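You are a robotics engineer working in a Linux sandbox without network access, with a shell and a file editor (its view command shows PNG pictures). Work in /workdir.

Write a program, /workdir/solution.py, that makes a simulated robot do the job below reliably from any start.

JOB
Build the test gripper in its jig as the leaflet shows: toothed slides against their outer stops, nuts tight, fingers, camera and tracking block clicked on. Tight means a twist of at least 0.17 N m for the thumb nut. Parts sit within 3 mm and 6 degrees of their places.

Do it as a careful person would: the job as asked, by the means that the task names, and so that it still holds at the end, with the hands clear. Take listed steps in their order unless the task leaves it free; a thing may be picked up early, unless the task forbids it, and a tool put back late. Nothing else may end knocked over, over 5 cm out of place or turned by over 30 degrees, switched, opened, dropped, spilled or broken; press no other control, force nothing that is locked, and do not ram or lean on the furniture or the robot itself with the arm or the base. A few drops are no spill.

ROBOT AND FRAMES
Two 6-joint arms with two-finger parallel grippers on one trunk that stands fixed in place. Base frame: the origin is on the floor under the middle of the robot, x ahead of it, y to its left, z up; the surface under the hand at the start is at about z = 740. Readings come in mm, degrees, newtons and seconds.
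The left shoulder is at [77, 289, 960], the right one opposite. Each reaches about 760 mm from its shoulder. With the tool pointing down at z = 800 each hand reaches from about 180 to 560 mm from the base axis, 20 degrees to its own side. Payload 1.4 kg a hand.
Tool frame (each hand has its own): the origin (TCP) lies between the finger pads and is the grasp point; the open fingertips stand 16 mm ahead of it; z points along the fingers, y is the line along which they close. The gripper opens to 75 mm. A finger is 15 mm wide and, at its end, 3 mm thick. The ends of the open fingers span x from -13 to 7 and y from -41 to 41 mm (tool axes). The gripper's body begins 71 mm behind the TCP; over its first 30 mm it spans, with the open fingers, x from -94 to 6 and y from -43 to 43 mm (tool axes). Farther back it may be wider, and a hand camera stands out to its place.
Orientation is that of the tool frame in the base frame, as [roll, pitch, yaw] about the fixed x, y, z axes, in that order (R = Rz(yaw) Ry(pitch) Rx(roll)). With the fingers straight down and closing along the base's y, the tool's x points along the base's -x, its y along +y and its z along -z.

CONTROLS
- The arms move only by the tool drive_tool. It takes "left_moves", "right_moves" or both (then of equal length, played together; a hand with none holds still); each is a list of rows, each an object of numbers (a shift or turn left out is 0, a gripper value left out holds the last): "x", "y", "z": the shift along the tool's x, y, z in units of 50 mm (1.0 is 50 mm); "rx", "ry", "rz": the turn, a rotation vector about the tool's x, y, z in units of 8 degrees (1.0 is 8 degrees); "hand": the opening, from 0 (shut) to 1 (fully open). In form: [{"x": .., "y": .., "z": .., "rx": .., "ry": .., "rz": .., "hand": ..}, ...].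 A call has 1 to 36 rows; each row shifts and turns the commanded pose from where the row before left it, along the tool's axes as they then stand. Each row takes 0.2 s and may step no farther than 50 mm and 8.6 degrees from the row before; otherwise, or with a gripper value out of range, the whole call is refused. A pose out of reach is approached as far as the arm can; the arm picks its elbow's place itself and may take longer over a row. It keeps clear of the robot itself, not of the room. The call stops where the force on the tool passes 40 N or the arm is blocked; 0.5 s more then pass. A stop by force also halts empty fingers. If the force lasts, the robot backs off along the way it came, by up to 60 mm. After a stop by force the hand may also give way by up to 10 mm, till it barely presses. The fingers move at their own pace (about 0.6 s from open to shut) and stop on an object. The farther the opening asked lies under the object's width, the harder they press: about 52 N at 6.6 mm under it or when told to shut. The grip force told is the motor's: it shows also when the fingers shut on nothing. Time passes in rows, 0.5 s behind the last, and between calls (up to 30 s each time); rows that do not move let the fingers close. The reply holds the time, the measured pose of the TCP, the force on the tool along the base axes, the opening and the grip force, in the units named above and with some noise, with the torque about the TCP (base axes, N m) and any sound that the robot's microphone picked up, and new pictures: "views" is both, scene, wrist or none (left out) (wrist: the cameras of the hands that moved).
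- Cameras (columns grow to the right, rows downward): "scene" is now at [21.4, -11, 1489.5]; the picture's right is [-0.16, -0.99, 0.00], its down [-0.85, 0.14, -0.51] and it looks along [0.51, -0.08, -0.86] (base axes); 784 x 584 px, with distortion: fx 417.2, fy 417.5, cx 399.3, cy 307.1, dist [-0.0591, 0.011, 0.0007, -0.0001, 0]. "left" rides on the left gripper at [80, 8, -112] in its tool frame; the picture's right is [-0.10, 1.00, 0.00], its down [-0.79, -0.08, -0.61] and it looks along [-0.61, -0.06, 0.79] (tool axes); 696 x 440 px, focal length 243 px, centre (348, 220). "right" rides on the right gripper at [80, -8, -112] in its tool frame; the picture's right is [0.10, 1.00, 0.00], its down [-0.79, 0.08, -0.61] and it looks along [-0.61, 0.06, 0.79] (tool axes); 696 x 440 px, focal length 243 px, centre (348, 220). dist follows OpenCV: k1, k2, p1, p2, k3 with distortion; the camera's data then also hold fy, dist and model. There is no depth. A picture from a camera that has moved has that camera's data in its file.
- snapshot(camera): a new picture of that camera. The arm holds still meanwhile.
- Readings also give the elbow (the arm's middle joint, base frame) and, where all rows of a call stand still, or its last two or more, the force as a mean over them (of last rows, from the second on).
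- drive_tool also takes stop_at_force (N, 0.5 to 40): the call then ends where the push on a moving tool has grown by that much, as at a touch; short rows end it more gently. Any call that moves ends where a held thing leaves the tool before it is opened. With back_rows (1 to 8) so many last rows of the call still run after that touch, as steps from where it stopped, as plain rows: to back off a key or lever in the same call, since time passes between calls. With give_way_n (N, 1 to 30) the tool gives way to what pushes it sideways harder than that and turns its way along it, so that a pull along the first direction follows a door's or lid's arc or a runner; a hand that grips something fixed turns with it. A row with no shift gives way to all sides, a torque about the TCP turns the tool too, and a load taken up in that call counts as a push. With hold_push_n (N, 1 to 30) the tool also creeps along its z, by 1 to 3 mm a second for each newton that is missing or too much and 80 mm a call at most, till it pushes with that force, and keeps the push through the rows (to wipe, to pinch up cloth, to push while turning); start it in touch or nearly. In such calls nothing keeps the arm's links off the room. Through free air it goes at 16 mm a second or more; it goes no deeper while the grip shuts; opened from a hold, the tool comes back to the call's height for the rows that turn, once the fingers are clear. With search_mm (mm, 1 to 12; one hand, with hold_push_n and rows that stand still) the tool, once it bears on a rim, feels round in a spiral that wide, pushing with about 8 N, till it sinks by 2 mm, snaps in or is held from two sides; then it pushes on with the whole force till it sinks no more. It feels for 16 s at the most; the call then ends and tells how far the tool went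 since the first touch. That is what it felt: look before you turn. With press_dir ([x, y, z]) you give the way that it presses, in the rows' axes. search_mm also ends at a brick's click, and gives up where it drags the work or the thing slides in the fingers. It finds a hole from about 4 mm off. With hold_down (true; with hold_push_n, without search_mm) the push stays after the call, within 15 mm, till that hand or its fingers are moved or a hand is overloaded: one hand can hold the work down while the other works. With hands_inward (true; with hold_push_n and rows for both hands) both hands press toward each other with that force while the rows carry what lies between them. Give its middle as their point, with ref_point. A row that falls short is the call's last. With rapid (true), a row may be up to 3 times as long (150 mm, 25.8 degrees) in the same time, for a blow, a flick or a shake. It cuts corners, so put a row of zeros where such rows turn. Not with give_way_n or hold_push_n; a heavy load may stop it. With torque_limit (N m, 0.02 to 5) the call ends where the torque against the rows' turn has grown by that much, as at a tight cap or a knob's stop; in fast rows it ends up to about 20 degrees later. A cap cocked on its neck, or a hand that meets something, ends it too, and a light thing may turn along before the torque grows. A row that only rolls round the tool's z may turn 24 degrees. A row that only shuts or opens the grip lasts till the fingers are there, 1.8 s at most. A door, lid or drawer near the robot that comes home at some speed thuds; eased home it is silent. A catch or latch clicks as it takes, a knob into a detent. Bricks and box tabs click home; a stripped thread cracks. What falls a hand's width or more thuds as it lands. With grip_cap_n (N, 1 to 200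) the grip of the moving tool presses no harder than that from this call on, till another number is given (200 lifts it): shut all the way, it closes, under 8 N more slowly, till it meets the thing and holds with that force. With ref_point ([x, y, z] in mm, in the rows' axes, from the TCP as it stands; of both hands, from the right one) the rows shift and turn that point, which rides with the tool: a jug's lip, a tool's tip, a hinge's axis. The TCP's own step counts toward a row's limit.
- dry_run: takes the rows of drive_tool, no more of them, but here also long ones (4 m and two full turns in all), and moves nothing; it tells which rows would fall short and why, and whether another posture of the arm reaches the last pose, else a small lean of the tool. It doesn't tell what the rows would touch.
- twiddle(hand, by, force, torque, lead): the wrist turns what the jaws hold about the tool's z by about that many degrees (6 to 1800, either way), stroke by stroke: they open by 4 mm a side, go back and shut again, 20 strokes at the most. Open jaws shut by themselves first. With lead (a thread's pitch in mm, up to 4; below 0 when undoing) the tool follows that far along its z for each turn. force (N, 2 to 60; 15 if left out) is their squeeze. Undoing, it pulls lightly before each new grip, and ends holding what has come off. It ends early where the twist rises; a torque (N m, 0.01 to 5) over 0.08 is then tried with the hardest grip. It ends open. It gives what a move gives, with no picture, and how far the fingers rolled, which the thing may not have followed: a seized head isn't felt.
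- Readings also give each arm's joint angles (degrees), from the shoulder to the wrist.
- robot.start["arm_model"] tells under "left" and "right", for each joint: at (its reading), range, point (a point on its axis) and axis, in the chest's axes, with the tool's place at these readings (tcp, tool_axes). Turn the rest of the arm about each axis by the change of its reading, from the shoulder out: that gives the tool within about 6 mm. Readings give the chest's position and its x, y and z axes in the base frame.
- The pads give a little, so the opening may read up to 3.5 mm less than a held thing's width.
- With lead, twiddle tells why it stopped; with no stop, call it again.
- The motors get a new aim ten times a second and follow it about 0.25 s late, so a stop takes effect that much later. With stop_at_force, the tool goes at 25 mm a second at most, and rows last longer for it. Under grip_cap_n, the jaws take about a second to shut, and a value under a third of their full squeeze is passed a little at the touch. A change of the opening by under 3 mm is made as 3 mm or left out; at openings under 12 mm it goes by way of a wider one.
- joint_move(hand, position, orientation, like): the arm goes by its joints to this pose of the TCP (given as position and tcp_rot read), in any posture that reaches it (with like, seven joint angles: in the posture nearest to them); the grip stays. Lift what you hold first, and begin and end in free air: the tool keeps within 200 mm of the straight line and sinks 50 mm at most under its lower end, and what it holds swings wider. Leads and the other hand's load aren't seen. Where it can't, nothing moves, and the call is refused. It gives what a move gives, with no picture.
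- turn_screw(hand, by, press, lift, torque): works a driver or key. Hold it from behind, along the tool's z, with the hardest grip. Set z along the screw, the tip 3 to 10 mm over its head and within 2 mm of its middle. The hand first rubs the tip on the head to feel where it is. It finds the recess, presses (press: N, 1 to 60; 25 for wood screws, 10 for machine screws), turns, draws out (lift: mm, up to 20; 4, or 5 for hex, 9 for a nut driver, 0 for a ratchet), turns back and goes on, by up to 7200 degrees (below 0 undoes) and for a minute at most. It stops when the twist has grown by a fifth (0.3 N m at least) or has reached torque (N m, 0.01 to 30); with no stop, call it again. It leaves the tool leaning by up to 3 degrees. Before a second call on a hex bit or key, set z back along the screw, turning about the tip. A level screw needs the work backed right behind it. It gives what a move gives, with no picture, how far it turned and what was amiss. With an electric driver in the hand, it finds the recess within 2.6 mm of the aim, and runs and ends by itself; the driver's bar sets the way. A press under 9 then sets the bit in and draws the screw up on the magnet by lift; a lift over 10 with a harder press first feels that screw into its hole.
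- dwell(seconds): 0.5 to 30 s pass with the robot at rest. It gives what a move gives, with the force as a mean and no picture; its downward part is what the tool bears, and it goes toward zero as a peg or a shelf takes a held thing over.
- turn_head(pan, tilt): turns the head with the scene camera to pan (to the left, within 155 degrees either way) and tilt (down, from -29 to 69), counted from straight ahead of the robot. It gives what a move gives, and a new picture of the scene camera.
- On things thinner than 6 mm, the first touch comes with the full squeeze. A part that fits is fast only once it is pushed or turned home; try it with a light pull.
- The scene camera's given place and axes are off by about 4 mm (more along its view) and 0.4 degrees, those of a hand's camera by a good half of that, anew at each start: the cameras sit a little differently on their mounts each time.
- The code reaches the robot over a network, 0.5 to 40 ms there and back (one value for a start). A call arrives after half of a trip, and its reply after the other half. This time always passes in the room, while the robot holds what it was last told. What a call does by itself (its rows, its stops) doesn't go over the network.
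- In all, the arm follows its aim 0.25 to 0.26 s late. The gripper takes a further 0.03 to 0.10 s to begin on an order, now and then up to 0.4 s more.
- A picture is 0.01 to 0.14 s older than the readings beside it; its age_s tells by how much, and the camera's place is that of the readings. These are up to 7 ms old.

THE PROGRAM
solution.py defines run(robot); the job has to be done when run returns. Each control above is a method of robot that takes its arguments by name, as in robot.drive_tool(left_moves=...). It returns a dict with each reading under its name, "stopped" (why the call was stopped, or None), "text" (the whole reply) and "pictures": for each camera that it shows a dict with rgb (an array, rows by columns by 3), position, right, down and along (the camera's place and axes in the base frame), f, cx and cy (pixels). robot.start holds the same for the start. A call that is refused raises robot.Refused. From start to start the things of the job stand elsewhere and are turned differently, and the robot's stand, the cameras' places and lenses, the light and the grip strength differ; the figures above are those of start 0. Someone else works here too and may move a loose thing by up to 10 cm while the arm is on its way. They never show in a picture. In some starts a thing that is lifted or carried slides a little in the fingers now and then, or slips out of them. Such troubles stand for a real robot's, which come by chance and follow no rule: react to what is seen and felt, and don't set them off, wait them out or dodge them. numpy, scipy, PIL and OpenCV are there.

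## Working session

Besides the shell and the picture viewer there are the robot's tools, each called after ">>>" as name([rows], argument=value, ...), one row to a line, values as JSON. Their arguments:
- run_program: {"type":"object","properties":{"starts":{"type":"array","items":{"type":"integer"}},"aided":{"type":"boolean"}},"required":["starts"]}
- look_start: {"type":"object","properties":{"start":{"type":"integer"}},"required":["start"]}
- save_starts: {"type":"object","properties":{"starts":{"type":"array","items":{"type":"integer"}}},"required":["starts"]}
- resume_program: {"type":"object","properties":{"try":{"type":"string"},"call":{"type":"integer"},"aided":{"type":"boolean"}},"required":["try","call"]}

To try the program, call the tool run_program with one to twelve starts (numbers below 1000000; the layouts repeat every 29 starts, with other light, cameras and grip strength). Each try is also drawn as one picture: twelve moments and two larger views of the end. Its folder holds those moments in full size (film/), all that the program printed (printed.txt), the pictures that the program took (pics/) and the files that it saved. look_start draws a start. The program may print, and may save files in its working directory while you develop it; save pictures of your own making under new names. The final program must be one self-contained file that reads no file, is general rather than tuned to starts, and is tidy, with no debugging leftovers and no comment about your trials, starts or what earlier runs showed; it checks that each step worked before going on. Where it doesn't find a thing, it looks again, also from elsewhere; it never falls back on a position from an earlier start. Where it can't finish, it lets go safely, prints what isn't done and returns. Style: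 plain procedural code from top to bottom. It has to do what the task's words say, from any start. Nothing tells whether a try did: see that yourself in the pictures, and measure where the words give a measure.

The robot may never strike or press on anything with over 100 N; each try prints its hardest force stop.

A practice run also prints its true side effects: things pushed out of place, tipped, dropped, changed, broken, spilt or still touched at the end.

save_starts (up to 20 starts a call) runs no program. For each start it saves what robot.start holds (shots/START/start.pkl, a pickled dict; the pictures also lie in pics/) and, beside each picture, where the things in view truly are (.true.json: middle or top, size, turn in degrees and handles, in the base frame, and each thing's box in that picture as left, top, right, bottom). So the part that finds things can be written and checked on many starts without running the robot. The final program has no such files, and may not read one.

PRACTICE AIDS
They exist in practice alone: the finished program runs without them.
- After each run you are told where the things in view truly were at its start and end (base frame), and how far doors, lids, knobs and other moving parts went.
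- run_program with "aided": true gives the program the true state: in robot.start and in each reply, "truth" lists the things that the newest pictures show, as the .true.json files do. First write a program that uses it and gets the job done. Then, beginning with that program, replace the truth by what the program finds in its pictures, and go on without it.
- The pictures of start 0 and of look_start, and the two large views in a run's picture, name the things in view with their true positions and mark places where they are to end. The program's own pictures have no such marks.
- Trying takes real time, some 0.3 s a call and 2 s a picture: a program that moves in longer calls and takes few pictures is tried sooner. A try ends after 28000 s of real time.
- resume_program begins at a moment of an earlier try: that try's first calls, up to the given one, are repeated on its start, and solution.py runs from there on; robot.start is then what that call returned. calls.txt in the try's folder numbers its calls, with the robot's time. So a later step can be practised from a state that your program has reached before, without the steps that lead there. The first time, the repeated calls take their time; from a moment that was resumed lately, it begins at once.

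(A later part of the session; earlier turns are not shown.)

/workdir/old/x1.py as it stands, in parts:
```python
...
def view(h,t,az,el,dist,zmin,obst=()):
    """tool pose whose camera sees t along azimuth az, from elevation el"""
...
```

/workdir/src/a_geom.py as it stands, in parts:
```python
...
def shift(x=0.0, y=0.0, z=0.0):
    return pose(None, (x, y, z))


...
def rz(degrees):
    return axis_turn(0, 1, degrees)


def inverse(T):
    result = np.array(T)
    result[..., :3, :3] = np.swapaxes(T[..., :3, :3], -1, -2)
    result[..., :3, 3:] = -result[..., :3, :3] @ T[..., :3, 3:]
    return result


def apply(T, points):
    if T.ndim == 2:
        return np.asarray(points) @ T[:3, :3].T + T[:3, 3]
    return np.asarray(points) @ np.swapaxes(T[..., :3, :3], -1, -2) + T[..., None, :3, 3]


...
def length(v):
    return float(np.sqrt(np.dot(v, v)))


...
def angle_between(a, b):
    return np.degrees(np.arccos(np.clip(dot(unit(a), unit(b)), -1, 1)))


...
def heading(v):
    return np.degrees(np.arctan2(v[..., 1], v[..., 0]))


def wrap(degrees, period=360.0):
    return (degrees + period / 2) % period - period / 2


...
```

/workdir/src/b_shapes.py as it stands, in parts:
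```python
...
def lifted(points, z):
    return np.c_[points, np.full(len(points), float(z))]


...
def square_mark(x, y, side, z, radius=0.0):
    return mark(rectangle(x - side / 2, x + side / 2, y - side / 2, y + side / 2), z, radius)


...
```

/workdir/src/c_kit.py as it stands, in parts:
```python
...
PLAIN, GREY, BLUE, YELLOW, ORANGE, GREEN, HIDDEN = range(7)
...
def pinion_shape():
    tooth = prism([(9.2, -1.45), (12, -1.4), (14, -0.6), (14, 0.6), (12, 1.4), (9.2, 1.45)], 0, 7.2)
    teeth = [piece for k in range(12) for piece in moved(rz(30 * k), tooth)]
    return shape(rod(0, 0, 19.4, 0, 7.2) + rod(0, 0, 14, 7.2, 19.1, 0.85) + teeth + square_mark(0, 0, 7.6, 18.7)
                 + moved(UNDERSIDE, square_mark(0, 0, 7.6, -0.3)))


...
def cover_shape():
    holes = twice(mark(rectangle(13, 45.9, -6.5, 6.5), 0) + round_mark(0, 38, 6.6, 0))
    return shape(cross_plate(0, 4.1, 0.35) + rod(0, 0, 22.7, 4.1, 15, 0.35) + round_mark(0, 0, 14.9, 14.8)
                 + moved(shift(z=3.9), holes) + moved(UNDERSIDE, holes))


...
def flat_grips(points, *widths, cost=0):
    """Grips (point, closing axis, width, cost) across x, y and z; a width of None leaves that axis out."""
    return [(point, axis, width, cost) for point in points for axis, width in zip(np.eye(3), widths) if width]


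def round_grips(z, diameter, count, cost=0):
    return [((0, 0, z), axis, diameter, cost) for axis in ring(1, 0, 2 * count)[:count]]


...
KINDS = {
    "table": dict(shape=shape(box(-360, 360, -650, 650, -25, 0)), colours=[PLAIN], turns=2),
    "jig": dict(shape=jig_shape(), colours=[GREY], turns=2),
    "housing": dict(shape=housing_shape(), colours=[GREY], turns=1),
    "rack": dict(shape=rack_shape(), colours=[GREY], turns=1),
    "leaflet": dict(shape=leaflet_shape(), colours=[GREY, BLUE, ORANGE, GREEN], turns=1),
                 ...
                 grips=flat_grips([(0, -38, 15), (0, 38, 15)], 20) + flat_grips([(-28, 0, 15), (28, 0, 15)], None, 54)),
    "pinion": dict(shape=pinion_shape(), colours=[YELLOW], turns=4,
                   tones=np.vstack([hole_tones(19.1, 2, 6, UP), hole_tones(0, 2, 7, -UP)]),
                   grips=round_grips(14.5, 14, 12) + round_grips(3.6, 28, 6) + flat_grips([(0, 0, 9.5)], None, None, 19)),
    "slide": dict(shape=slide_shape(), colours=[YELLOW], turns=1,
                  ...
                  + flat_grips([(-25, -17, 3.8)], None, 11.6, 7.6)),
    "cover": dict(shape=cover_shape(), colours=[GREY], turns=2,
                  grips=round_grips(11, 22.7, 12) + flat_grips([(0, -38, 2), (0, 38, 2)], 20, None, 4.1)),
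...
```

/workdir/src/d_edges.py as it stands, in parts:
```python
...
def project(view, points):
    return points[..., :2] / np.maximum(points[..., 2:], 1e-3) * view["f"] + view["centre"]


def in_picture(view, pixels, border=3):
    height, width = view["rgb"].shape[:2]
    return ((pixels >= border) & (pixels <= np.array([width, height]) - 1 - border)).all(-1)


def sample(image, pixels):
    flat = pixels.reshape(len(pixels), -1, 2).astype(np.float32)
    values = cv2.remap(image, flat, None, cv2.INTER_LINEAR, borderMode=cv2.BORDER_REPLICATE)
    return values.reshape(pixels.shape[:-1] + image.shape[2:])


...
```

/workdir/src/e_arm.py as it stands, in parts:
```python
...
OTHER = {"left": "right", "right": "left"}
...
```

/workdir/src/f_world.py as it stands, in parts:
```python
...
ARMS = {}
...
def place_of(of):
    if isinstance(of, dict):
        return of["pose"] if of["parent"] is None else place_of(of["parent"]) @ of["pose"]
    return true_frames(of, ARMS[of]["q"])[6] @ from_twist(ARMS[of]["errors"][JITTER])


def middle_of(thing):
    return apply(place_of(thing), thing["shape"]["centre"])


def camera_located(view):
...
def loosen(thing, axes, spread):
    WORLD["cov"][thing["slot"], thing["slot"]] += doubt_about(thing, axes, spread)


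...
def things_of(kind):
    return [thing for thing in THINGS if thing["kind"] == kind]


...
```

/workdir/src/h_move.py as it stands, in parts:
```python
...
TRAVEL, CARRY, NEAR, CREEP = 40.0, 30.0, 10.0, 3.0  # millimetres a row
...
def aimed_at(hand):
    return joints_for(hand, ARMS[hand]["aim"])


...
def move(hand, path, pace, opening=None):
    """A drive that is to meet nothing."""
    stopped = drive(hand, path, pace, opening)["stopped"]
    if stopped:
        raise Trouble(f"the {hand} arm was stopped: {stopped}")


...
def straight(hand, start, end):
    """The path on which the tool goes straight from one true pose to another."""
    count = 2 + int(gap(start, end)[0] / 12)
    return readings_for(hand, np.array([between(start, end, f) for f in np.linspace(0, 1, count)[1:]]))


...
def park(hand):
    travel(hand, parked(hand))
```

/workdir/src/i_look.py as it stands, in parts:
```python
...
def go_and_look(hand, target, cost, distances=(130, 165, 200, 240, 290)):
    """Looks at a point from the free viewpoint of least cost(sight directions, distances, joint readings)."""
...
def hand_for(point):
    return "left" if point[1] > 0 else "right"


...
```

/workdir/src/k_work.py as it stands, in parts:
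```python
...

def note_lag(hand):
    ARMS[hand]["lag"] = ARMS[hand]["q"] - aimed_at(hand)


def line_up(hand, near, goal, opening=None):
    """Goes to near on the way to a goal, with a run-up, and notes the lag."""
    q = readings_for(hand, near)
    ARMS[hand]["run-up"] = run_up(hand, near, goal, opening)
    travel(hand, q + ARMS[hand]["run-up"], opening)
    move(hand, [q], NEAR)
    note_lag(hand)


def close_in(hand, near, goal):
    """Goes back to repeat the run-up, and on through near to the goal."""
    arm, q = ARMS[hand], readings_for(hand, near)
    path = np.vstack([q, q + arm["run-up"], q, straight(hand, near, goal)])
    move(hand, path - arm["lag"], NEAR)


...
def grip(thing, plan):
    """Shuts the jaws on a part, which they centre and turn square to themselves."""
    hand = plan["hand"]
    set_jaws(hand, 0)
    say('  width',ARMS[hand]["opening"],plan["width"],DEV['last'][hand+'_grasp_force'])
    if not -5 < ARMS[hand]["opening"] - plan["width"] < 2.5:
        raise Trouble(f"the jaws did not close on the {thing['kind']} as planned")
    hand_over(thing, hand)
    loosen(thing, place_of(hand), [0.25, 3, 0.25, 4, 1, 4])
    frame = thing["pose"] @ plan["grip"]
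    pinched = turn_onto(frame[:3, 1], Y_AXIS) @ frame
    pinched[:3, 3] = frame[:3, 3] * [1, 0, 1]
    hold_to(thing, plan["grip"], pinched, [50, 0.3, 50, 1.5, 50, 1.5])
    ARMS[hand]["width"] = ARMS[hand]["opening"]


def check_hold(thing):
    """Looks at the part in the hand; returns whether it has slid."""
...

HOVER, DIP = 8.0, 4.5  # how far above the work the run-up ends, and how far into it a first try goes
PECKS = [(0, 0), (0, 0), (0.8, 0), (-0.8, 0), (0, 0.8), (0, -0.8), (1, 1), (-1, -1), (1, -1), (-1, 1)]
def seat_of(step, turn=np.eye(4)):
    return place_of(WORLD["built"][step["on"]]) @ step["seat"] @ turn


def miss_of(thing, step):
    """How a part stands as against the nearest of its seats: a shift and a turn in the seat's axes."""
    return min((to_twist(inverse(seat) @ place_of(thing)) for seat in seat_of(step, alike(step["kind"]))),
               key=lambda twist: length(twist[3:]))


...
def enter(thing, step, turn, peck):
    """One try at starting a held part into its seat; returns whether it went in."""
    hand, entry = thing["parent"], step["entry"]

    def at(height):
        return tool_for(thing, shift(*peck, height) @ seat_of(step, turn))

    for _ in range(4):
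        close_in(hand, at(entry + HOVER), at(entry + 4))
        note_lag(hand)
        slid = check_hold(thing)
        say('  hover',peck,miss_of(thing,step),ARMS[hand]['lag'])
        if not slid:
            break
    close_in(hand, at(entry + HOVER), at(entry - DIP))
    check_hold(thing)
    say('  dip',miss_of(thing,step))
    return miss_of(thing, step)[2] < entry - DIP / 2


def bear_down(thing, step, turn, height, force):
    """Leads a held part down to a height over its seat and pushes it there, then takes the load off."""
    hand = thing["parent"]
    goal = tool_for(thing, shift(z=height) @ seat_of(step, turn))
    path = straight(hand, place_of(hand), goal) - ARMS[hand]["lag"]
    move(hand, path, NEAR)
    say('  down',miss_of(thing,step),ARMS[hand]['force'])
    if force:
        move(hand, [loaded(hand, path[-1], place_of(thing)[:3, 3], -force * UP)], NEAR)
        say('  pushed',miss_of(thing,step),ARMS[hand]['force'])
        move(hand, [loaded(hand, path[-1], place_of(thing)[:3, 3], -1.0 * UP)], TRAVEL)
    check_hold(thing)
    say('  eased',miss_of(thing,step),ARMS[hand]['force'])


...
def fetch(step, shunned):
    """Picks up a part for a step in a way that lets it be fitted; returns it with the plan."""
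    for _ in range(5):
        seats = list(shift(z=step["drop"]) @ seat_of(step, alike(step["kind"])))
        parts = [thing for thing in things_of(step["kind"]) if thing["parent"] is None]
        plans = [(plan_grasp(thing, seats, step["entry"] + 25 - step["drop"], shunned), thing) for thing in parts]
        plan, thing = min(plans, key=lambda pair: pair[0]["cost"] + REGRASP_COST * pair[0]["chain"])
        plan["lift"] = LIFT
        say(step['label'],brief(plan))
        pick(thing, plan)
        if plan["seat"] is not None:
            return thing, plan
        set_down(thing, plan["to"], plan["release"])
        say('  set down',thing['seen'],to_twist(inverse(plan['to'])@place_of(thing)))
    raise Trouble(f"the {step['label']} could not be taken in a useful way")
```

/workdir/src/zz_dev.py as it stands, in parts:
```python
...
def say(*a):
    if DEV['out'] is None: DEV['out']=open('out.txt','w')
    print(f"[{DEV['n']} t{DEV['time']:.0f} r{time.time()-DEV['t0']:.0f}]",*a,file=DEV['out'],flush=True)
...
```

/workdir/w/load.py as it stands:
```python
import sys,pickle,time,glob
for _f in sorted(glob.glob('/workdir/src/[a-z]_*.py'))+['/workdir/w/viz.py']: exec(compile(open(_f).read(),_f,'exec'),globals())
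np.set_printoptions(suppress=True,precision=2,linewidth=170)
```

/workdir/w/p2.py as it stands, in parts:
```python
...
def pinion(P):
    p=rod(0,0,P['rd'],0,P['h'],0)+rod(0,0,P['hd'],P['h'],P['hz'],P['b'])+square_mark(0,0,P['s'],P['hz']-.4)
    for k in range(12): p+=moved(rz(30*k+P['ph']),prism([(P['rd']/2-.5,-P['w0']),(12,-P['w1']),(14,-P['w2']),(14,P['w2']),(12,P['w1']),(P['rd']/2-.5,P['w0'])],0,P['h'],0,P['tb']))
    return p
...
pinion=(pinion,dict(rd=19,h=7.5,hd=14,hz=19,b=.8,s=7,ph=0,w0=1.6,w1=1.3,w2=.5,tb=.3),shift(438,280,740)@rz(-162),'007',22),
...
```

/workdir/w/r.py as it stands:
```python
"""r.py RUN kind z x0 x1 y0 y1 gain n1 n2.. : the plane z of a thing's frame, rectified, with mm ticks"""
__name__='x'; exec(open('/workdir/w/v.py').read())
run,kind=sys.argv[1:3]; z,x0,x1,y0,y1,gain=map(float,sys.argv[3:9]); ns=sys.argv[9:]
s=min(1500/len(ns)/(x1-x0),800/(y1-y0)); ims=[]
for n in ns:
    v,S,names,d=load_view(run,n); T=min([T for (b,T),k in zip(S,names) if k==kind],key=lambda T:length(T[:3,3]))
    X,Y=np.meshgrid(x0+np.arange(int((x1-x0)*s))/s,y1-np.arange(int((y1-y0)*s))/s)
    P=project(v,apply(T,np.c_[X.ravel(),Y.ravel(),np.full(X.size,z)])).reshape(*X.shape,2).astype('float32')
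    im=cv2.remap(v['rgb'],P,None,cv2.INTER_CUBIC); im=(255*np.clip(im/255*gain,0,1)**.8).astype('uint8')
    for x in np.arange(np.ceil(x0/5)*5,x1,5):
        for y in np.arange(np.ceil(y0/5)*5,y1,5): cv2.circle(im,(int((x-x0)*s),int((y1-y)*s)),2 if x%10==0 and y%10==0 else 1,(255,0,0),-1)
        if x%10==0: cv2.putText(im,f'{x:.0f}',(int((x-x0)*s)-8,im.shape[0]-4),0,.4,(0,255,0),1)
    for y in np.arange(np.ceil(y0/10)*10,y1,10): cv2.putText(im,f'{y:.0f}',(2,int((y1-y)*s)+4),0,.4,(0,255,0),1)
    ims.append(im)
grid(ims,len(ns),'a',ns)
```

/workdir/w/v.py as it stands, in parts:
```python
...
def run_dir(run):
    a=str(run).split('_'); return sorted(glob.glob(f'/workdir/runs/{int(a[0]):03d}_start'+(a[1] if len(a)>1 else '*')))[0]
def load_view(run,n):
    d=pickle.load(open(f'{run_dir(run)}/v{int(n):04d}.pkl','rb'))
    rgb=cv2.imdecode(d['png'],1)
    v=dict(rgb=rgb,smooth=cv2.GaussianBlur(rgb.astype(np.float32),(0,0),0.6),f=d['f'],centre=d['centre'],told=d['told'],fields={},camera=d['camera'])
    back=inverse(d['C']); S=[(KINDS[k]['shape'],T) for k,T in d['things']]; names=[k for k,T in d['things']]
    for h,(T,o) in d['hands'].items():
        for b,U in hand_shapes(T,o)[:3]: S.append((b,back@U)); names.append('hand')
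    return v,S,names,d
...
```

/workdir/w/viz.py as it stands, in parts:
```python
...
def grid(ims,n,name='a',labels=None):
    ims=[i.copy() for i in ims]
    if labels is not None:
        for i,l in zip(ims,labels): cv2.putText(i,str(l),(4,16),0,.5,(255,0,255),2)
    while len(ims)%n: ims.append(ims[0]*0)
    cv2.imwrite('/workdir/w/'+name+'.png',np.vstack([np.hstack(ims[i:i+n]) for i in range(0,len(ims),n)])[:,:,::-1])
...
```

```bash
cd /workdir && ./o
```

```text
/workdir/runs/026_start0
[86 t181 r2] 1.0 [-0.8  -1.74 -1.7   2.63 -1.1  -1.2 ] [ 29.86  48.74  71.38  29.58 102.04  30.8 ]
[88 t184 r3] base [ 1.23  0.47 -2.22  0.08  0.22 -0.  ]
[89 t186 r4] base [ 0.34  1.24 -3.2  -0.02  0.12 -0.02]
[92 t203 r9] y 14.4 [ 0.03 14.84 -2.77 -0.12  0.12 -0.02]
[98 t236 r17] y 10.1 (7.2 if 3 decimals) [-0.76 13.83 -2.99 -0.07  0.13 -0.1 ]
[103 t262 r24] rz 3.46 [ 1.71 -0.74 -1.63  0.15  0.07  3.27]
[106 t268 r26] loop [ 1.84 -0.34 -2.88  0.34  0.01  0.05]
[108 t273 r28] loop [ 0.2   0.77 -2.32  0.24 -0.09  0.04]
[110 t278 r29] loop [ 0.28  0.13 -1.99  0.05  0.18  0.24]
[112 t283 r31] loop [ 0.35  0.99 -2.64  0.09  0.1   0.15]
[119 t290 r33] calls [ 0.49 -0.4  -3.07  0.14  0.11  0.07]
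[125 t297 r35] calls [-0.2  -0.96 -2.81  0.2  -0.    0.13]
[131 t303 r38] calls [ 0.36 -1.82 -1.6   0.24  0.11  0.07]
[137 t310 r40] calls [ 0.71 -1.12 -0.77  0.19  0.1   0.15]
[143 t316 r42] calls [ 1.14 -1.77 -1.89  0.19  0.1   0.15]
[149 t322 r44] calls [-0.96 -0.94 -2.16  0.2  -0.    0.13]
```

```bash
cd /workdir
python3 - <<'EOF'
p='src/k_work.py'; s=open(p).read()
s=s.replace('''def note_lag(hand):
    ARMS[hand]["lag"] = ARMS[hand]["q"] - aimed_at(hand)
''','''def note_lag(hand, share=0.6):
    arm = ARMS[hand]
    arm["lag"] = share * (arm["q"] - aimed_at(hand)) + (1 - share) * arm.get("lag", 0)
''')
s=s.replace('''    move(hand, [q], NEAR)
    note_lag(hand)''','''    move(hand, [q], NEAR)
    note_lag(hand, 1)''')
a=s.index("    for _ in range(4):\n        close_in(hand, at(entry + HOVER), at(entry + 4))"); b=s.index("def bear_down")
s=s[:a]+'''    for allowed in (0.8, 1.0, 1.3, 2.0, 3.0):
        close_in(hand, at(entry + HOVER), at(entry + 4))
        note_lag(hand)
        check_hold(thing)
        say('  hover',peck,miss_of(thing,step),ARMS[hand]['lag'])
        if length((place_of(thing) - shift(*peck) @ seat_of(step))[:2, 3]) < allowed:
            break
    depth = min(DIP, entry)
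    move(hand, straight(hand, place_of(hand), at(entry - depth)) - ARMS[hand]["lag"], NEAR)
    check_hold(thing)
    say('  dip',miss_of(thing,step))
    return miss_of(thing, step)[2] < entry - depth / 2


'''+s[b:]
s=s.replace("HOVER, DIP = 8.0, 4.5","HOVER, DIP = 9.0, 6.0")
open(p,'w').write(s)
EOF
./mk "d=restore(robot,'/workdir/runs/020_start0/ck_done0.pkl'); steps_from(1,7)"
```

```text
2161 solution.py
```

>>> resume_program(try="020_start0", call=75)

```text
start 0: the program ran to its end; ended at 317 s after 117 calls; force stops 0; side effects: gr pinion is still touched; picture: runs/027_start0/film.png
truly, at the start (base frame, mm): servo motor middle [341.0, -209.0, 766.0], turned 135.0 degrees; driver card middle [615.0, -264.0, 762.0], turned -90.0 degrees; guide deck middle [688.0, 214.0, 752.0], turned -138.0 degrees; brass pinion middle [502.0, 133.0, 749.0], turned -148.0 degrees; toothed slide middle [422.0, -191.0, 753.0], turned 32.0 degrees; toothed slide middle [359.0, -365.0, 753.0], turned -116.0 degrees; slotted cover middle [396.0, 163.0, 748.0], turned 18.0 degrees; rubber fingertip middle [346.0, -150.0, 749.0], turned -43.0 degrees; rubber fingertip middle [670.0, -91.0, 749.0], turned -125.0 degrees; thumb nut middle [460.0, -68.0, 748.0], turned -145.0 degrees; gripper finger middle [545.0, -303.0, 748.0], turned -102.0 degrees; thumb nut middle [387.0, -92.0, 748.0], turned 98.0 degrees; gripper finger middle [538.0, -441.0, 748.0], turned 98.0 degrees; wrist camera middle [475.0, -410.0, 752.0], turned 175.0 degrees; tracking block middle [491.0, 211.0, 752.0], turned 39.0 degrees; tennis ball middle [389.0, 310.0, 777.0], turned -92.0 degrees
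truly, at the end (base frame, mm): servo motor middle [545.0, -80.0, 776.0], turned -90.0 degrees; guide deck middle [545.0, -70.0, 787.0], turned -90.0 degrees; brass pinion middle [547.0, -67.0, 813.0], turned -171.0 degrees; toothed slide middle [422.0, -191.0, 753.0], turned 32.0 degrees; toothed slide middle [359.0, -365.0, 753.0], turned -116.0 degrees; slotted cover middle [396.0, 163.0, 748.0], turned 18.0 degrees; rubber fingertip middle [346.0, -150.0, 749.0], turned -43.0 degrees; rubber fingertip middle [670.0, -91.0, 749.0], turned -125.0 degrees; thumb nut middle [460.0, -68.0, 748.0], turned -145.0 degrees; gripper finger middle [545.0, -303.0, 748.0], turned -102.0 degrees; thumb nut middle [387.0, -92.0, 748.0], turned 98.0 degrees; tracking block middle [491.0, 211.0, 752.0], turned 39.0 degrees; gripper housing middle [545.0, -70.0, 779.0], turned -90.0 degrees; gripper leaflet middle [880.0, -62.0, 873.0], turned -87.0 degrees; tennis ball middle [389.0, 310.0, 777.0], turned -92.0 degrees; small grey dish middle [389.0, 310.0, 750.0], turned -92.0 degrees
```

```bash
cd /workdir && ./o
```

```text
/workdir/runs/027_start0
[75 t0 r36] driver card plan right chain 1 cost 9.1 w 8 26 20 grip [ 0.  0. 31.] tcp [ 0.   -6.8  39.78] lean 30 q [ 31.  51.  76.  23. 104.  31.]
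[80 t173 r39]   at grasp: miss [-1.25 -0.93  0.07 -0.09  0.08  0.14] lag [ 0.15 -0.32  0.12  0.14  0.31  0.23]
[82 t177 r40]   at grasp: miss [-0.5   0.91 -0.06  0.1   0.36 -0.03] lag [ 0.19 -0.24 -0.07  0.32  0.31  0.25]
[83 t178 r40]   width 7.2 8 52.0
[85 t180 r41]   in hand True [ 0.94 -0.08 -0.23  0.52 -1.55  0.06] [0.27 0.62 0.45 0.76 0.46 0.56]
[85 t180 r41] CHECKPOINT held1 call 85
[90 t187 r45]   hover (0, 0) [ 0.1  -0.17 27.88 -0.13 -0.01  0.04] [-0.06 -0.31 -0.4   0.41 -0.2  -0.15]
[92 t188 r46]   dip [-0.07  0.04 18.6  -0.11 -0.04  0.07]
[93 t189 r46]   down [ 0.33  0.55  2.71 -0.19 -0.14  0.02] [-0.6 -0.2  1.5]
[94 t189 r47]   eased [-0.13  0.16  2.92 -0.18 -0.08  0.09] [-0.6 -0.2  1.5]
[97 t193 r48]   seated? True [ 0.2   0.24  0.21 -0.03  0.62  0.5 ]
[97 t193 r48] CHECKPOINT done1 call 97
[97 t193 r48] guide deck plan left chain 1 cost 14.6 w 20 38 38 grip [ 0. 38. 15.] tcp [-0.   45.09 18.99] lean 50 q [ 48.  55.  77.   9. 126.  36.]
[103 t205 r52]   at grasp: miss [ 0.47 -1.73 -1.25  0.5   0.28  0.12] lag [-0.19 -0.43 -0.09  0.63 -0.35 -0.24]
[105 t208 r54]   at grasp: miss [ 0.3   0.04 -0.08 -0.06 -0.09  0.13] lag [-0.18 -0.47  0.03  0.53 -0.3  -0.28]
[106 t210 r55]   width 19.8 20 52.2
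[108 t212 r56]   in hand True [-0.06 -0.   -0.29  0.75 -0.22 -0.13] [0.29 0.54 0.4  0.3  0.29 0.39]
[108 t212 r56] CHECKPOINT held2 call 108
[113 t220 r61]   hover (0, 0) [-0.   -1.88 43.91 -0.47  0.18  0.47] [-0.14 -0.3   0.39  0.48 -0.58 -0.21]
[115 t223 r63]   hover (0, 0) [-1.16 -0.96 42.58 -0.   -0.04 -0.12] [-0.13 -0.15  0.01  0.71 -0.61 -0.3 ]
[117 t225 r65]   hover (0, 0) [ 1.53 -0.86 42.73  0.02 -0.05  0.42] [-0.17 -0.11 -0.24  1.08 -0.43 -0.11]
[119 t228 r67]   hover (0, 0) [-0.84  0.01 40.7  -0.07  0.13 -0.27] [-0.18 -0.13  0.06  0.66 -0.59 -0.25]
[121 t229 r68]   dip [-0.12 -0.45 32.41 -0.04 -0.03 -0.07]
[122 t231 r69]   down [-0.14 -0.09  2.58 -0.07 -0.01 -0.08] [ 0.   0.2 -0.1]
[123 t231 r69]   eased [-0.12  0.02  2.88 -0.18 -0.03 -0.05] [ 0.   0.2 -0.1]
[124 t232 r70]   down [-0.24  0.2   1.82 -0.13  0.16  0.11] [-1.2  0.9 -0.6]
[125 t234 r71]   pushed [-1.17  2.54 -1.72  0.58 -0.19 -0.22] [-0.7  1.   6.9]
[127 t236 r73]   eased [-0.23  0.34  1.24 -0.1  -0.02  0.25] [-0.7  0.9  0.5]
[130 t240 r74]   seated? True [-0.24  0.55  0.99  0.85 -0.03  0.3 ]
[130 t240 r74] CHECKPOINT done2 call 130
[130 t240 r75] pinion plan right chain 1 cost 18.6 w 14 32 32 grip [ 0.   0.  14.5] tcp [-7.18 -7.18 24.26] lean 40 q [ 22.  39.  97.   2.  74. -16.]
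[136 t257 r79]   at grasp: miss [-0.14  0.41  0.   -0.12 -0.14 -0.3 ] lag [-0.23 -0.47  0.36  0.28 -0.36 -0.46]
[137 t258 r80]   width 12.6 14 52.3
[139 t260 r81]    SLID pinion [ 1.13 -0.37 -2.52 -2.54 -1.95  4.58] 0.436340924970529 0.631919826618079
[139 t260 r81]   in hand True [ 0.94 -0.44 -2.62 -2.59 -1.81  4.46] [1.02 1.03 0.61 1.   1.08 0.9 ]
[139 t260 r81] CHECKPOINT held3 call 139
[144 t267 r84]   hover (0, 0) [ 0.7  -0.53 16.74  0.05  0.04  0.33] [-0.24 -0.24 -0.26  0.59 -0.16 -0.22]
[146 t268 r85]   dip [ 2.58  0.34 11.18  0.25 -0.42  0.42]
[148 t271 r87]   hover (0, 0) [ 0.23  0.   17.08  0.12  0.02  0.26] [-0.29 -0.23 -0.28  0.63 -0.29 -0.3 ]
[150 t272 r88]   dip [ 1.83  0.47 11.28  0.39 -0.52  0.32]
[152 t275 r90]   hover (0.8, 0) [ 0.73 -0.76 15.53  0.05 -0.1   0.32] [-0.34 -0.21 -0.07  0.36 -0.42 -0.48]
[154 t276 r90]   dip [ 2.76  0.24 11.33  0.02 -0.49 -0.12]
[156 t279 r92]   hover (-0.8, 0) [-0.9   0.91 17.28  0.04 -0.23 -0.1 ] [-0.25 -0.34  0.2   0.04 -0.25 -0.36]
[158 t282 r93]   hover (-0.8, 0) [-0.42 -0.45 17.39 -0.2   0.31  0.03] [-0.26 -0.23 -0.19  0.55 -0.21 -0.38]
[160 t283 r94]   dip [ 2.73  0.92 11.81  0.2  -0.69 -0.03]
[162 t286 r96]   hover (0, 0.8) [-0.44  0.22 16.44  0.04  0.03  0.14] [-0.32 -0.27 -0.06  0.49 -0.31 -0.51]
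[164 t287 r97]   dip [ 2.49  1.17 12.03  0.18 -0.53  0.11]
[166 t290 r99]   hover (0, -0.8) [ 0.1  -0.36 15.93  0.    0.1   0.11] [-0.3  -0.18 -0.13  0.52 -0.36 -0.53]
[168 t291 r99]   dip [ 2.79  0.05 11.31  0.32 -0.55 -0.29]
[170 t294 r101]   hover (1, 1) [ 2.01  0.08 17.04 -0.09 -0.07  0.12] [-0.34 -0.14 -0.23  0.63 -0.36 -0.64]
[172 t296 r102]   hover (1, 1) [ 1.    0.86 16.61  0.05  0.06 -0.03] [-0.36 -0.14 -0.2   0.6  -0.42 -0.62]
[174 t297 r103]   dip [ 3.81  1.76 12.55  0.16 -0.5  -0.15]
[176 t300 r105]   hover (-1, -1) [-1.12 -0.66 15.6   0.01  0.05 -0.09] [-0.31 -0.08 -0.11  0.42 -0.34 -0.52]
[178 t301 r106]   dip [ 1.73  0.19 11.32  0.24 -0.51 -0.09]
[180 t304 r107]   hover (1, -1) [ 2.24 -1.19 17.45  0.17  0.18 -0.13] [-0.34 -0.01 -0.36  0.62 -0.41 -0.42]
[182 t306 r109]   hover (1, -1) [ 0.79 -1.13 17.67 -0.16 -0.14 -0.21] [-0.26 -0.15 -0.21  0.54 -0.18 -0.32]
[184 t308 r110]   dip [ 2.45 -0.39 11.35  0.1  -0.49 -0.17]
[186 t311 r112]   hover (-1, 1) [ 0.12  0.21 16.13  0.02 -0.19  0.09] [-0.26 -0.09 -0.16  0.34 -0.19 -0.41]
[188 t313 r113]   hover (-1, 1) [-2.08  0.87 16.21  0.08  0.34 -0.  ] [-0.31 -0.08 -0.16  0.48 -0.32 -0.37]
[190 t316 r114]   hover (-1, 1) [-0.15  0.44 18.27 -0.   -0.31  0.  ] [-0.31 -0.23 -0.02  0.32 -0.27 -0.42]
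[192 t317 r115]   dip [ 3.05  2.91 12.99  0.27 -0.88  0.07]
[192 t317 r115] Traceback (most recent call last):
  File "solution.py", line 2160, in run
    d=restore(robot,'/workdir/runs/020_start0/ck_done0.pkl'); steps_from(1,7)
                                                              ~~~~~~~~~~^^^^^
  File "solution.py", line 2144, in steps_from
    put_in(thing,step,plan)
    ~~~~~~^^^^^^^^^^^^^^^^^
  File "solution.py", line 2045, in put_in
    raise Trouble(f"the {step['label']} does not go in")
<run_path>.Trouble: the pinion does not go in
```

```bash
cd /workdir && python3 w/v.py 27 tcp 35 136 139 144 146
```

```text
(no output)
```

View /workdir/w/a.png

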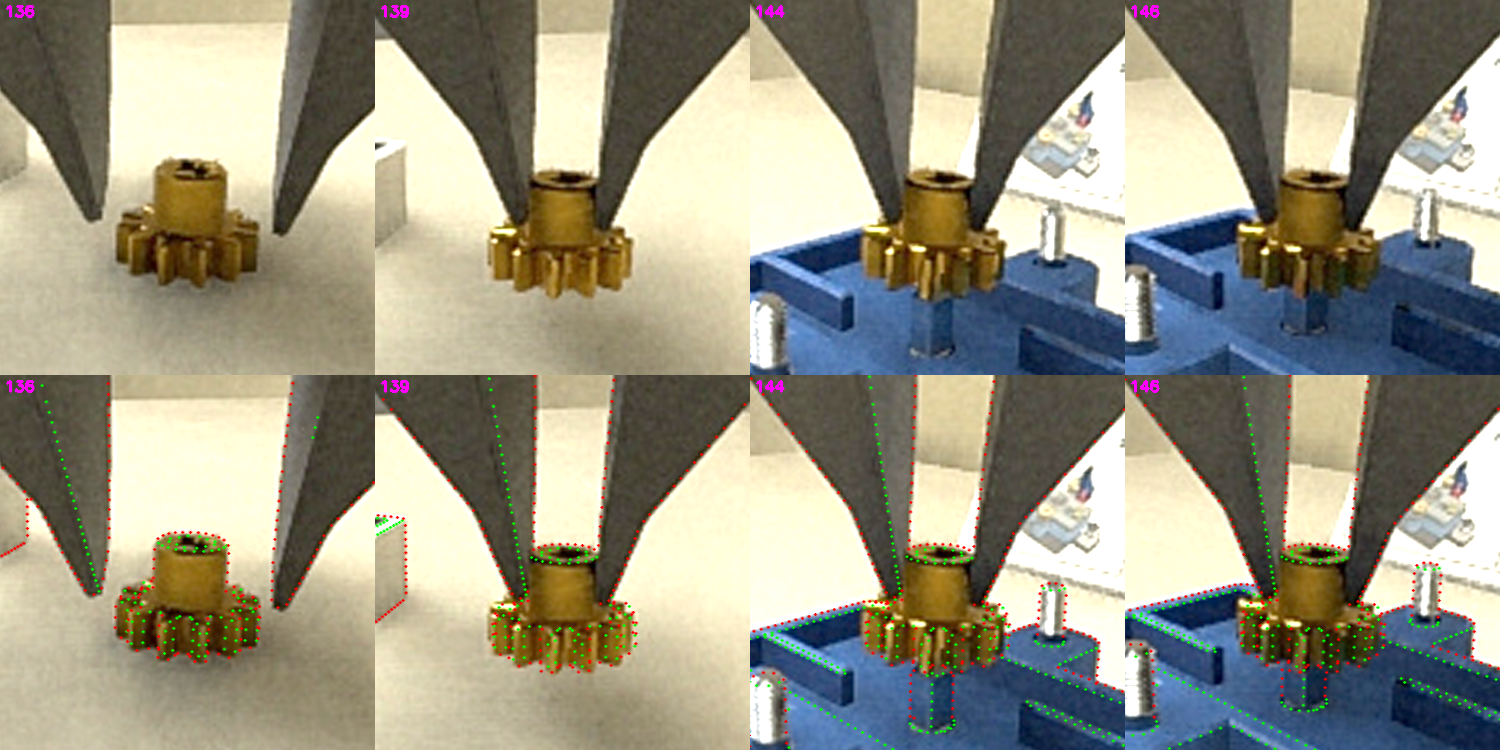

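```bash
cd /workdir && grep -n "pini" runs/020_start0/out.txt | cut -c1-200 | head; L=1 ./o 027 200 | sed -n '/done2/,/held3/p'; python3 w/v.py 27 pinion 18 134 136 139
```

```text
16:[36 t89 r36]   recognise [496. 128. 750.] 474 [3] -> ('pinion', array([-0.,  0.,  1.])) 1.2
17:[38 t94 r38]   look left bloc75 pini66 hous69 jig81 bloc69 
57:[55 t138 r67] pinion [499.3 127.2 749.5] 1.8 [-0. -0.  1.]
99:[86 t182 r88]   look right hous73 jig68 rack68 serv74 card87 pini70 
100:[88 t184 r90]   look right hous73 jig70 rack67 serv75 card74 pini69 
102:[90 t187 r91]   look right hous73 jig70 rack68 serv78 card81 pini69 
104:[92 t190 r93]   look right hous73 jig69 rack69 serv75 card75 pini70 
106:[94 t192 r94]   look right hous72 jig70 rack62 serv76 card75 pini72 tip89 
108:[96 t195 r96]   look right hous74 jig71 rack62 serv77 card77 pini70 
110:[98 t198 r98]   look right hous72/11 jig69 rack61 serv75 card77 pini70 tip87 
[130 t240 r74] CHECKPOINT done2 call 130
[130 t240 r75] pinion plan right chain 1 cost 18.6 w 14 32 32 grip [ 0.   0.  14.5] tcp [-7.18 -7.18 24.26] lean 40 q [ 22.  39.  97.   2.  74. -16.]
[134 t254 r78]   look right hous78 jig52 cove79 bloc83 pini70 
[136 t257 r79]   look right jig57 cove77 bloc77 pini68 
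[136 t257 r79]   at grasp: miss [-0.14  0.41  0.   -0.12 -0.14 -0.3 ] lag [-0.23 -0.47  0.36  0.28 -0.36 -0.46]
[137 t258 r80]   width 12.6 14 52.3
[139 t260 r81]    SLID pinion [ 1.13 -0.37 -2.52 -2.54 -1.95  4.58] 0.436340924970529 0.631919826618079
[139 t260 r81]   look right hous76 jig63 cove77 bloc80 pini63 
[139 t260 r81]   in hand True [ 0.94 -0.44 -2.62 -2.59 -1.81  4.46] [1.02 1.03 0.61 1.   1.08 0.9 ]
[139 t260 r81] CHECKPOINT held3 call 139
```

View /workdir/w/a.png

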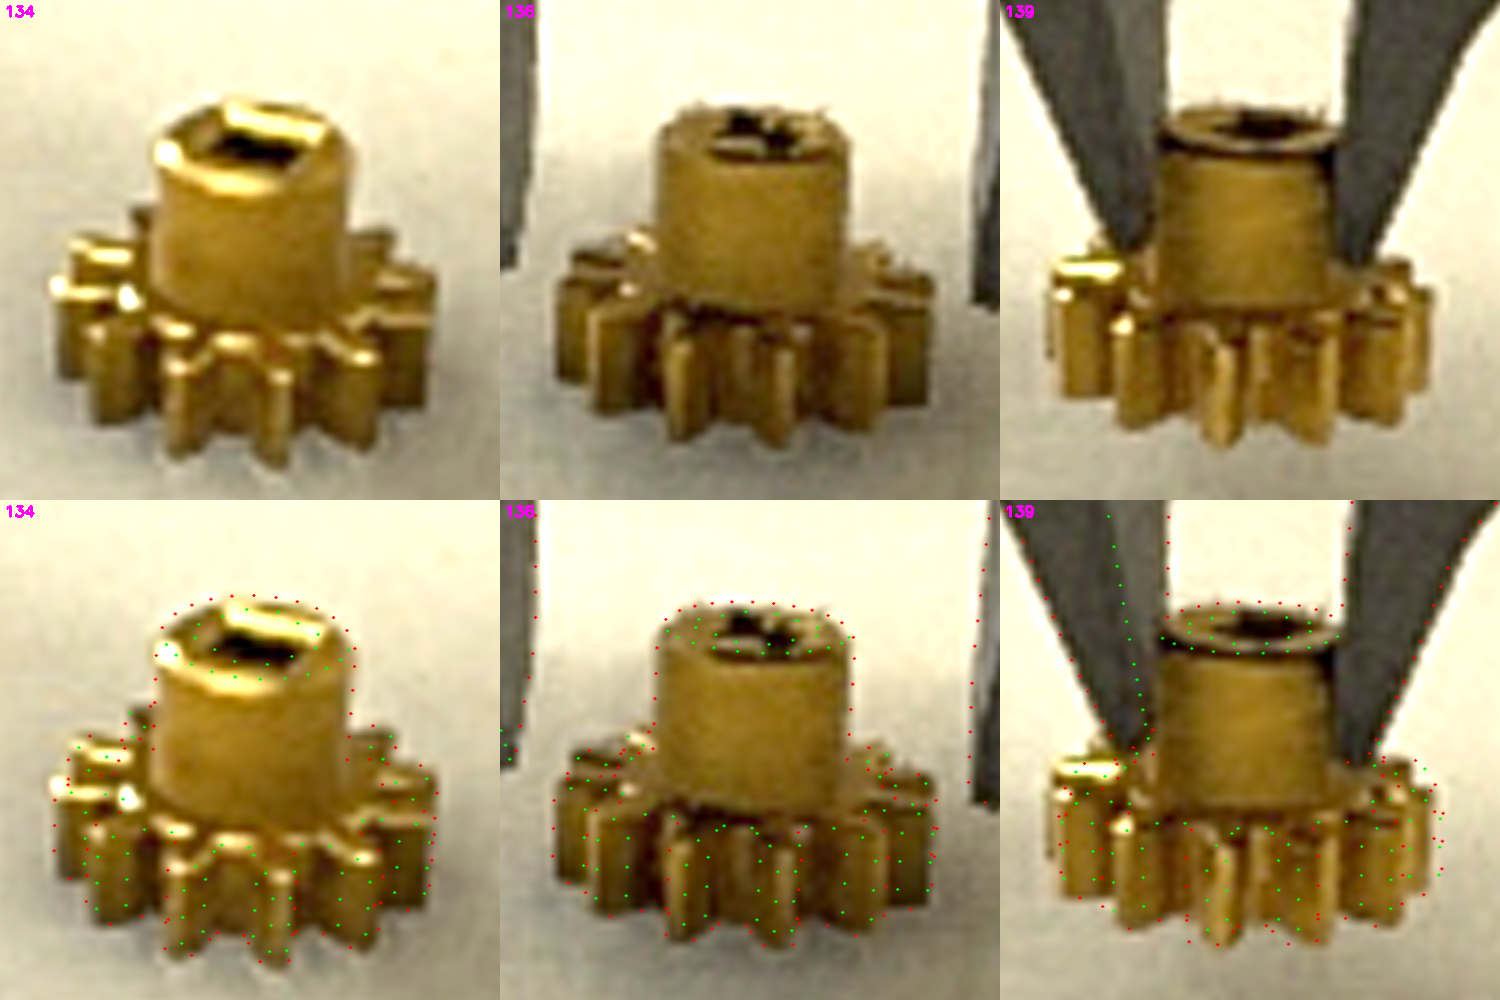

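```bash
cd /workdir && cat > w/t8.py <<'EOF'
__name__='x'; exec(open('/workdir/w/v.py').read())
import json,re
def truth(start,name):
    d=json.load(open(glob.glob(f'/workdir/shots/{start}/**/*scene.true.json',recursive=True)[0])); d=d['things'] if isinstance(d,dict) else d
    return [t for t in d if name in t['name']]
def rect(v,T,z,r=8,s=6):
    g=np.arange(-r,r+1e-6,1/s); X,Y=np.meshgrid(g,g)
    P=project(v,apply(T,np.c_[X.ravel(),Y.ravel(),np.full(X.size,z)])).reshape(*X.shape,2).astype('float32')
    return cv2.remap(v['rgb'].astype('float32'),P,None,cv2.INTER_CUBIC),X,Y
ims=[];labs=[]
for run in ['20_0','20_2','11_1']:
    tr=truth(run.split('_')[1],'pinion'); tt=[x for k,x in tr[0].items() if 'turn' in k or 'yaw' in k][0]
    cnt=0
    for f in sorted(glob.glob(run_dir(run)+'/v*.pkl'))[:45]:
        n=f[-8:-4]; v,S,names,d=load_view(run,n)
        if 'pinion' not in names or d['camera']=='scene': continue
        T=S[names.index('pinion')][1]
        if length(T[:3,3])>260 or T[2,3]<30 or not in_picture(v,project(v,T[:3,3]),15): continue
        im,X,Y=rect(v,T,18.5); L=np.log(im.mean(2)+15); gy,gx=np.gradient(L); G=gx+1j*gy; w=np.hypot(X,Y)<5.3
        h=(G**4/np.abs(G+1e-9)**2.5*w).sum()/(np.abs(G)**1.5*w).sum()
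        yaw=heading((d['C']@T)[:3,0]); slope=90-angle_between(-T[:3,3],T[:3,2])
        print(run,n,'dist %.0f slope %.0f'%(length(T[:3,3]),slope),'true phase %.0f'%wrap(tt-yaw,90),'est %.0f  %.2f'%(np.degrees(np.angle(h))/4,abs(h)))
        cnt+=1
        if cnt<9: ims.append(cv2.resize(np.clip(im*1.3,0,255).astype('uint8'),(180,180))); labs.append(f'{run} {n} {wrap(tt-yaw,90):.0f}')
grid(ims,8,'a',labs)
EOF
python3 w/t8.py
```

```text
20_0 0086 dist 249 slope 36 true phase 30 est nan  nan
20_0 0088 dist 242 slope 33 true phase 30 est nan  nan
20_0 0090 dist 240 slope 32 true phase 30 est nan  nan
20_0 0092 dist 242 slope 33 true phase 30 est nan  nan
20_0 0094 dist 238 slope 32 true phase 30 est nan  nan
20_0 0096 dist 242 slope 33 true phase 30 est nan  nan
20_0 0098 dist 238 slope 32 true phase 30 est nan  nan
20_0 0100 dist 242 slope 33 true phase 30 est nan  nan
20_0 0102 dist 238 slope 30 true phase 30 est nan  nan
20_0 0107 dist 253 slope 34 true phase 30 est 27  0.35
20_2 0044 dist 250 slope 67 true phase 1 est -1  0.67
20_2 0078 dist 245 slope 50 true phase 1 est 0  0.54
20_2 0080 dist 215 slope 42 true phase 1 est -1  0.52
20_2 0083 dist 233 slope 47 true phase 1 est 1  0.59/workdir/w/t8.py:19: RuntimeWarning: invalid value encountered in log
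  im,X,Y=rect(v,T,18.5); L=np.log(im.mean(2)+15); gy,gx=np.gradient(L); G=gx+1j*gy; w=np.hypot(X,Y)<5.3
/workdir/w/t8.py:20: RuntimeWarning: invalid value encountered in divide
  h=(G**4/np.abs(G+1e-9)**2.5*w).sum()/(np.abs(G)**1.5*w).sum()
/workdir/w/t8.py:20: RuntimeWarning: invalid value encountered in scalar divide
  h=(G**4/np.abs(G+1e-9)**2.5*w).sum()/(np.abs(G)**1.5*w).sum()
```

View /workdir/w/a.png

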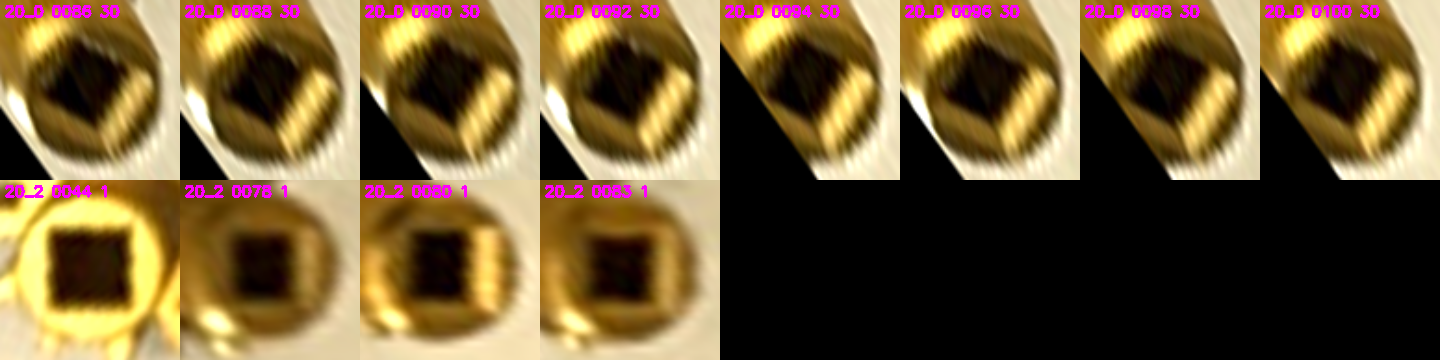

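```bash
cd /workdir && python3 - <<'EOF'
p='src/c_kit.py'; s=open(p).read()
s=s.replace('''grips=round_grips(14.5, 14, 12) + round_grips(3.6, 28, 6) + flat_grips([(0, 0, 9.5)], None, None, 19)),''','''grips=flat_grips([(0, 0, 14)], 14, 14) + round_grips(3.6, 28, 6, 3)
                   + flat_grips([(0, 0, 9.5)], None, None, 19)),''')
s=s.replace('"pinion": dict(shape=pinion_shape(), colours=[YELLOW], turns=4,','"pinion": dict(shape=pinion_shape(), colours=[YELLOW], turns=4, rolls=True,')
s=s.replace('"cover": dict(shape=cover_shape(), colours=[GREY], turns=2,','"cover": dict(shape=cover_shape(), colours=[GREY], turns=2, rolls=True,')
s=s.replace("square_mark(0, 0, 7.6, 18.7)","square_mark(0, 0, 7.2, 18)").replace("square_mark(0, 0, 7.6, -0.3)","square_mark(0, 0, 7.2, -1)")
open(p,'w').write(s)
p='src/k_work.py'; s=open(p).read()
s=s.replace('''    ARMS[hand]["width"] = ARMS[hand]["opening"]
''','''    if KINDS[thing["kind"]].get("rolls"):
        loosen(thing, place_of(thing), [0, 0, 0, 0, 0, 6])
    ARMS[hand]["width"] = ARMS[hand]["opening"]
''')
s=s.replace('''        parts = [thing for thing in things_of(step["kind"]) if thing["parent"] is None]
''','''        parts = [thing for thing in things_of(step["kind"]) if thing["parent"] is None]
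        for thing in parts:
            if thing["kind"] == "pinion":
                find_bore(thing)
''')
open(p,'w').write(s)
p='src/i_look.py'; s=open(p).read()
s=s.rstrip('\n')+'''


def find_bore(pinion):
    """The teeth leave three ways open in which the pinion's square bore may lie; a look into it tells which."""
    for attempt in range(3):
        place, up = middle_of(pinion), place_of(pinion)[:3, 2]
        hand = hand_for(place)
        park(OTHER[hand])
        view = go_and_look(hand, place, lambda sights, distances, q: (
            np.abs(wrap(angle_between(sights, up), 180)) + 0.2 * np.abs(distances - 130 - 35 * attempt)))
        T = inverse(camera_located(view)[0]) @ place_of(pinion)
        x, y = np.meshgrid(*[np.linspace(-6, 6, 61)] * 2)
        face = lifted(np.c_[x.ravel(), y.ravel()], 18.5 if T[:3, 2] @ T[:3, 3] < 0 else 0.5)
        light = sample(view["smooth"], project(view, apply(T, face))).mean(-1).reshape(x.shape)
        along_y, along_x = np.gradient(np.log(light + 15))
        slopes = (along_x + 1j * along_y)[np.hypot(x, y) < 5.3]
        squareness = np.average(np.exp(4j * np.angle(slopes)), weights=np.abs(slopes) ** 1.5 + 1e-9)
        say('  bore',pinion['seen'],abs(squareness),np.degrees(np.angle(squareness)) / 4)
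        if pinion["seen"] and abs(squareness) > 0.3:
            pinion["pose"] = pinion["pose"] @ rz(30 * round(np.degrees(np.angle(squareness)) / 120))
            return


'''
open(p,'w').write(s)
EOF
./mk "d=restore(robot,'/workdir/runs/027_start0/ck_done2.pkl'); steps_from(3,7)"
```

```text
2188 solution.py
```

>>> resume_program(try="027_start0", call=130)

```text
start 0: the program ran to its end; ended at 377 s after 111 calls; force stops 0; side effects: none; picture: runs/028_start0/film.png
truly, at the start (base frame, mm): servo motor middle [341.0, -209.0, 766.0], turned 135.0 degrees; driver card middle [615.0, -264.0, 762.0], turned -90.0 degrees; guide deck middle [688.0, 214.0, 752.0], turned -138.0 degrees; brass pinion middle [502.0, 133.0, 749.0], turned -148.0 degrees; toothed slide middle [422.0, -191.0, 753.0], turned 32.0 degrees; toothed slide middle [359.0, -365.0, 753.0], turned -116.0 degrees; slotted cover middle [396.0, 163.0, 748.0], turned 18.0 degrees; rubber fingertip middle [346.0, -150.0, 749.0], turned -43.0 degrees; rubber fingertip middle [670.0, -91.0, 749.0], turned -125.0 degrees; thumb nut middle [460.0, -68.0, 748.0], turned -145.0 degrees; gripper finger middle [545.0, -303.0, 748.0], turned -102.0 degrees; thumb nut middle [387.0, -92.0, 748.0], turned 98.0 degrees; gripper finger middle [538.0, -441.0, 748.0], turned 98.0 degrees; wrist camera middle [475.0, -410.0, 752.0], turned 175.0 degrees; tracking block middle [491.0, 211.0, 752.0], turned 39.0 degrees; tennis ball middle [389.0, 310.0, 777.0], turned -92.0 degrees
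truly, at the end (base frame, mm): guide deck middle [545.0, -70.0, 787.0], turned -90.0 degrees; brass pinion middle [545.0, -70.0, 800.0], turned 179.0 degrees; toothed slide middle [553.0, -53.0, 804.0], turned 89.0 degrees; slotted cover middle [396.0, 163.0, 748.0], turned 18.0 degrees; rubber fingertip middle [346.0, -150.0, 749.0], turned -43.0 degrees; rubber fingertip middle [670.0, -91.0, 749.0], turned -125.0 degrees; thumb nut middle [460.0, -68.0, 748.0], turned -145.0 degrees; gripper finger middle [545.0, -303.0, 748.0], turned -102.0 degrees; thumb nut middle [387.0, -92.0, 748.0], turned 98.0 degrees; tracking block middle [491.0, 211.0, 752.0], turned 39.0 degrees; gripper housing middle [545.0, -70.0, 779.0], turned -90.0 degrees; tennis ball middle [389.0, 310.0, 777.0], turned -92.0 degrees; gripper leaflet middle [880.0, -62.0, 873.0], turned -87.0 degrees; small grey dish middle [389.0, 310.0, 750.0], turned -92.0 degrees
```

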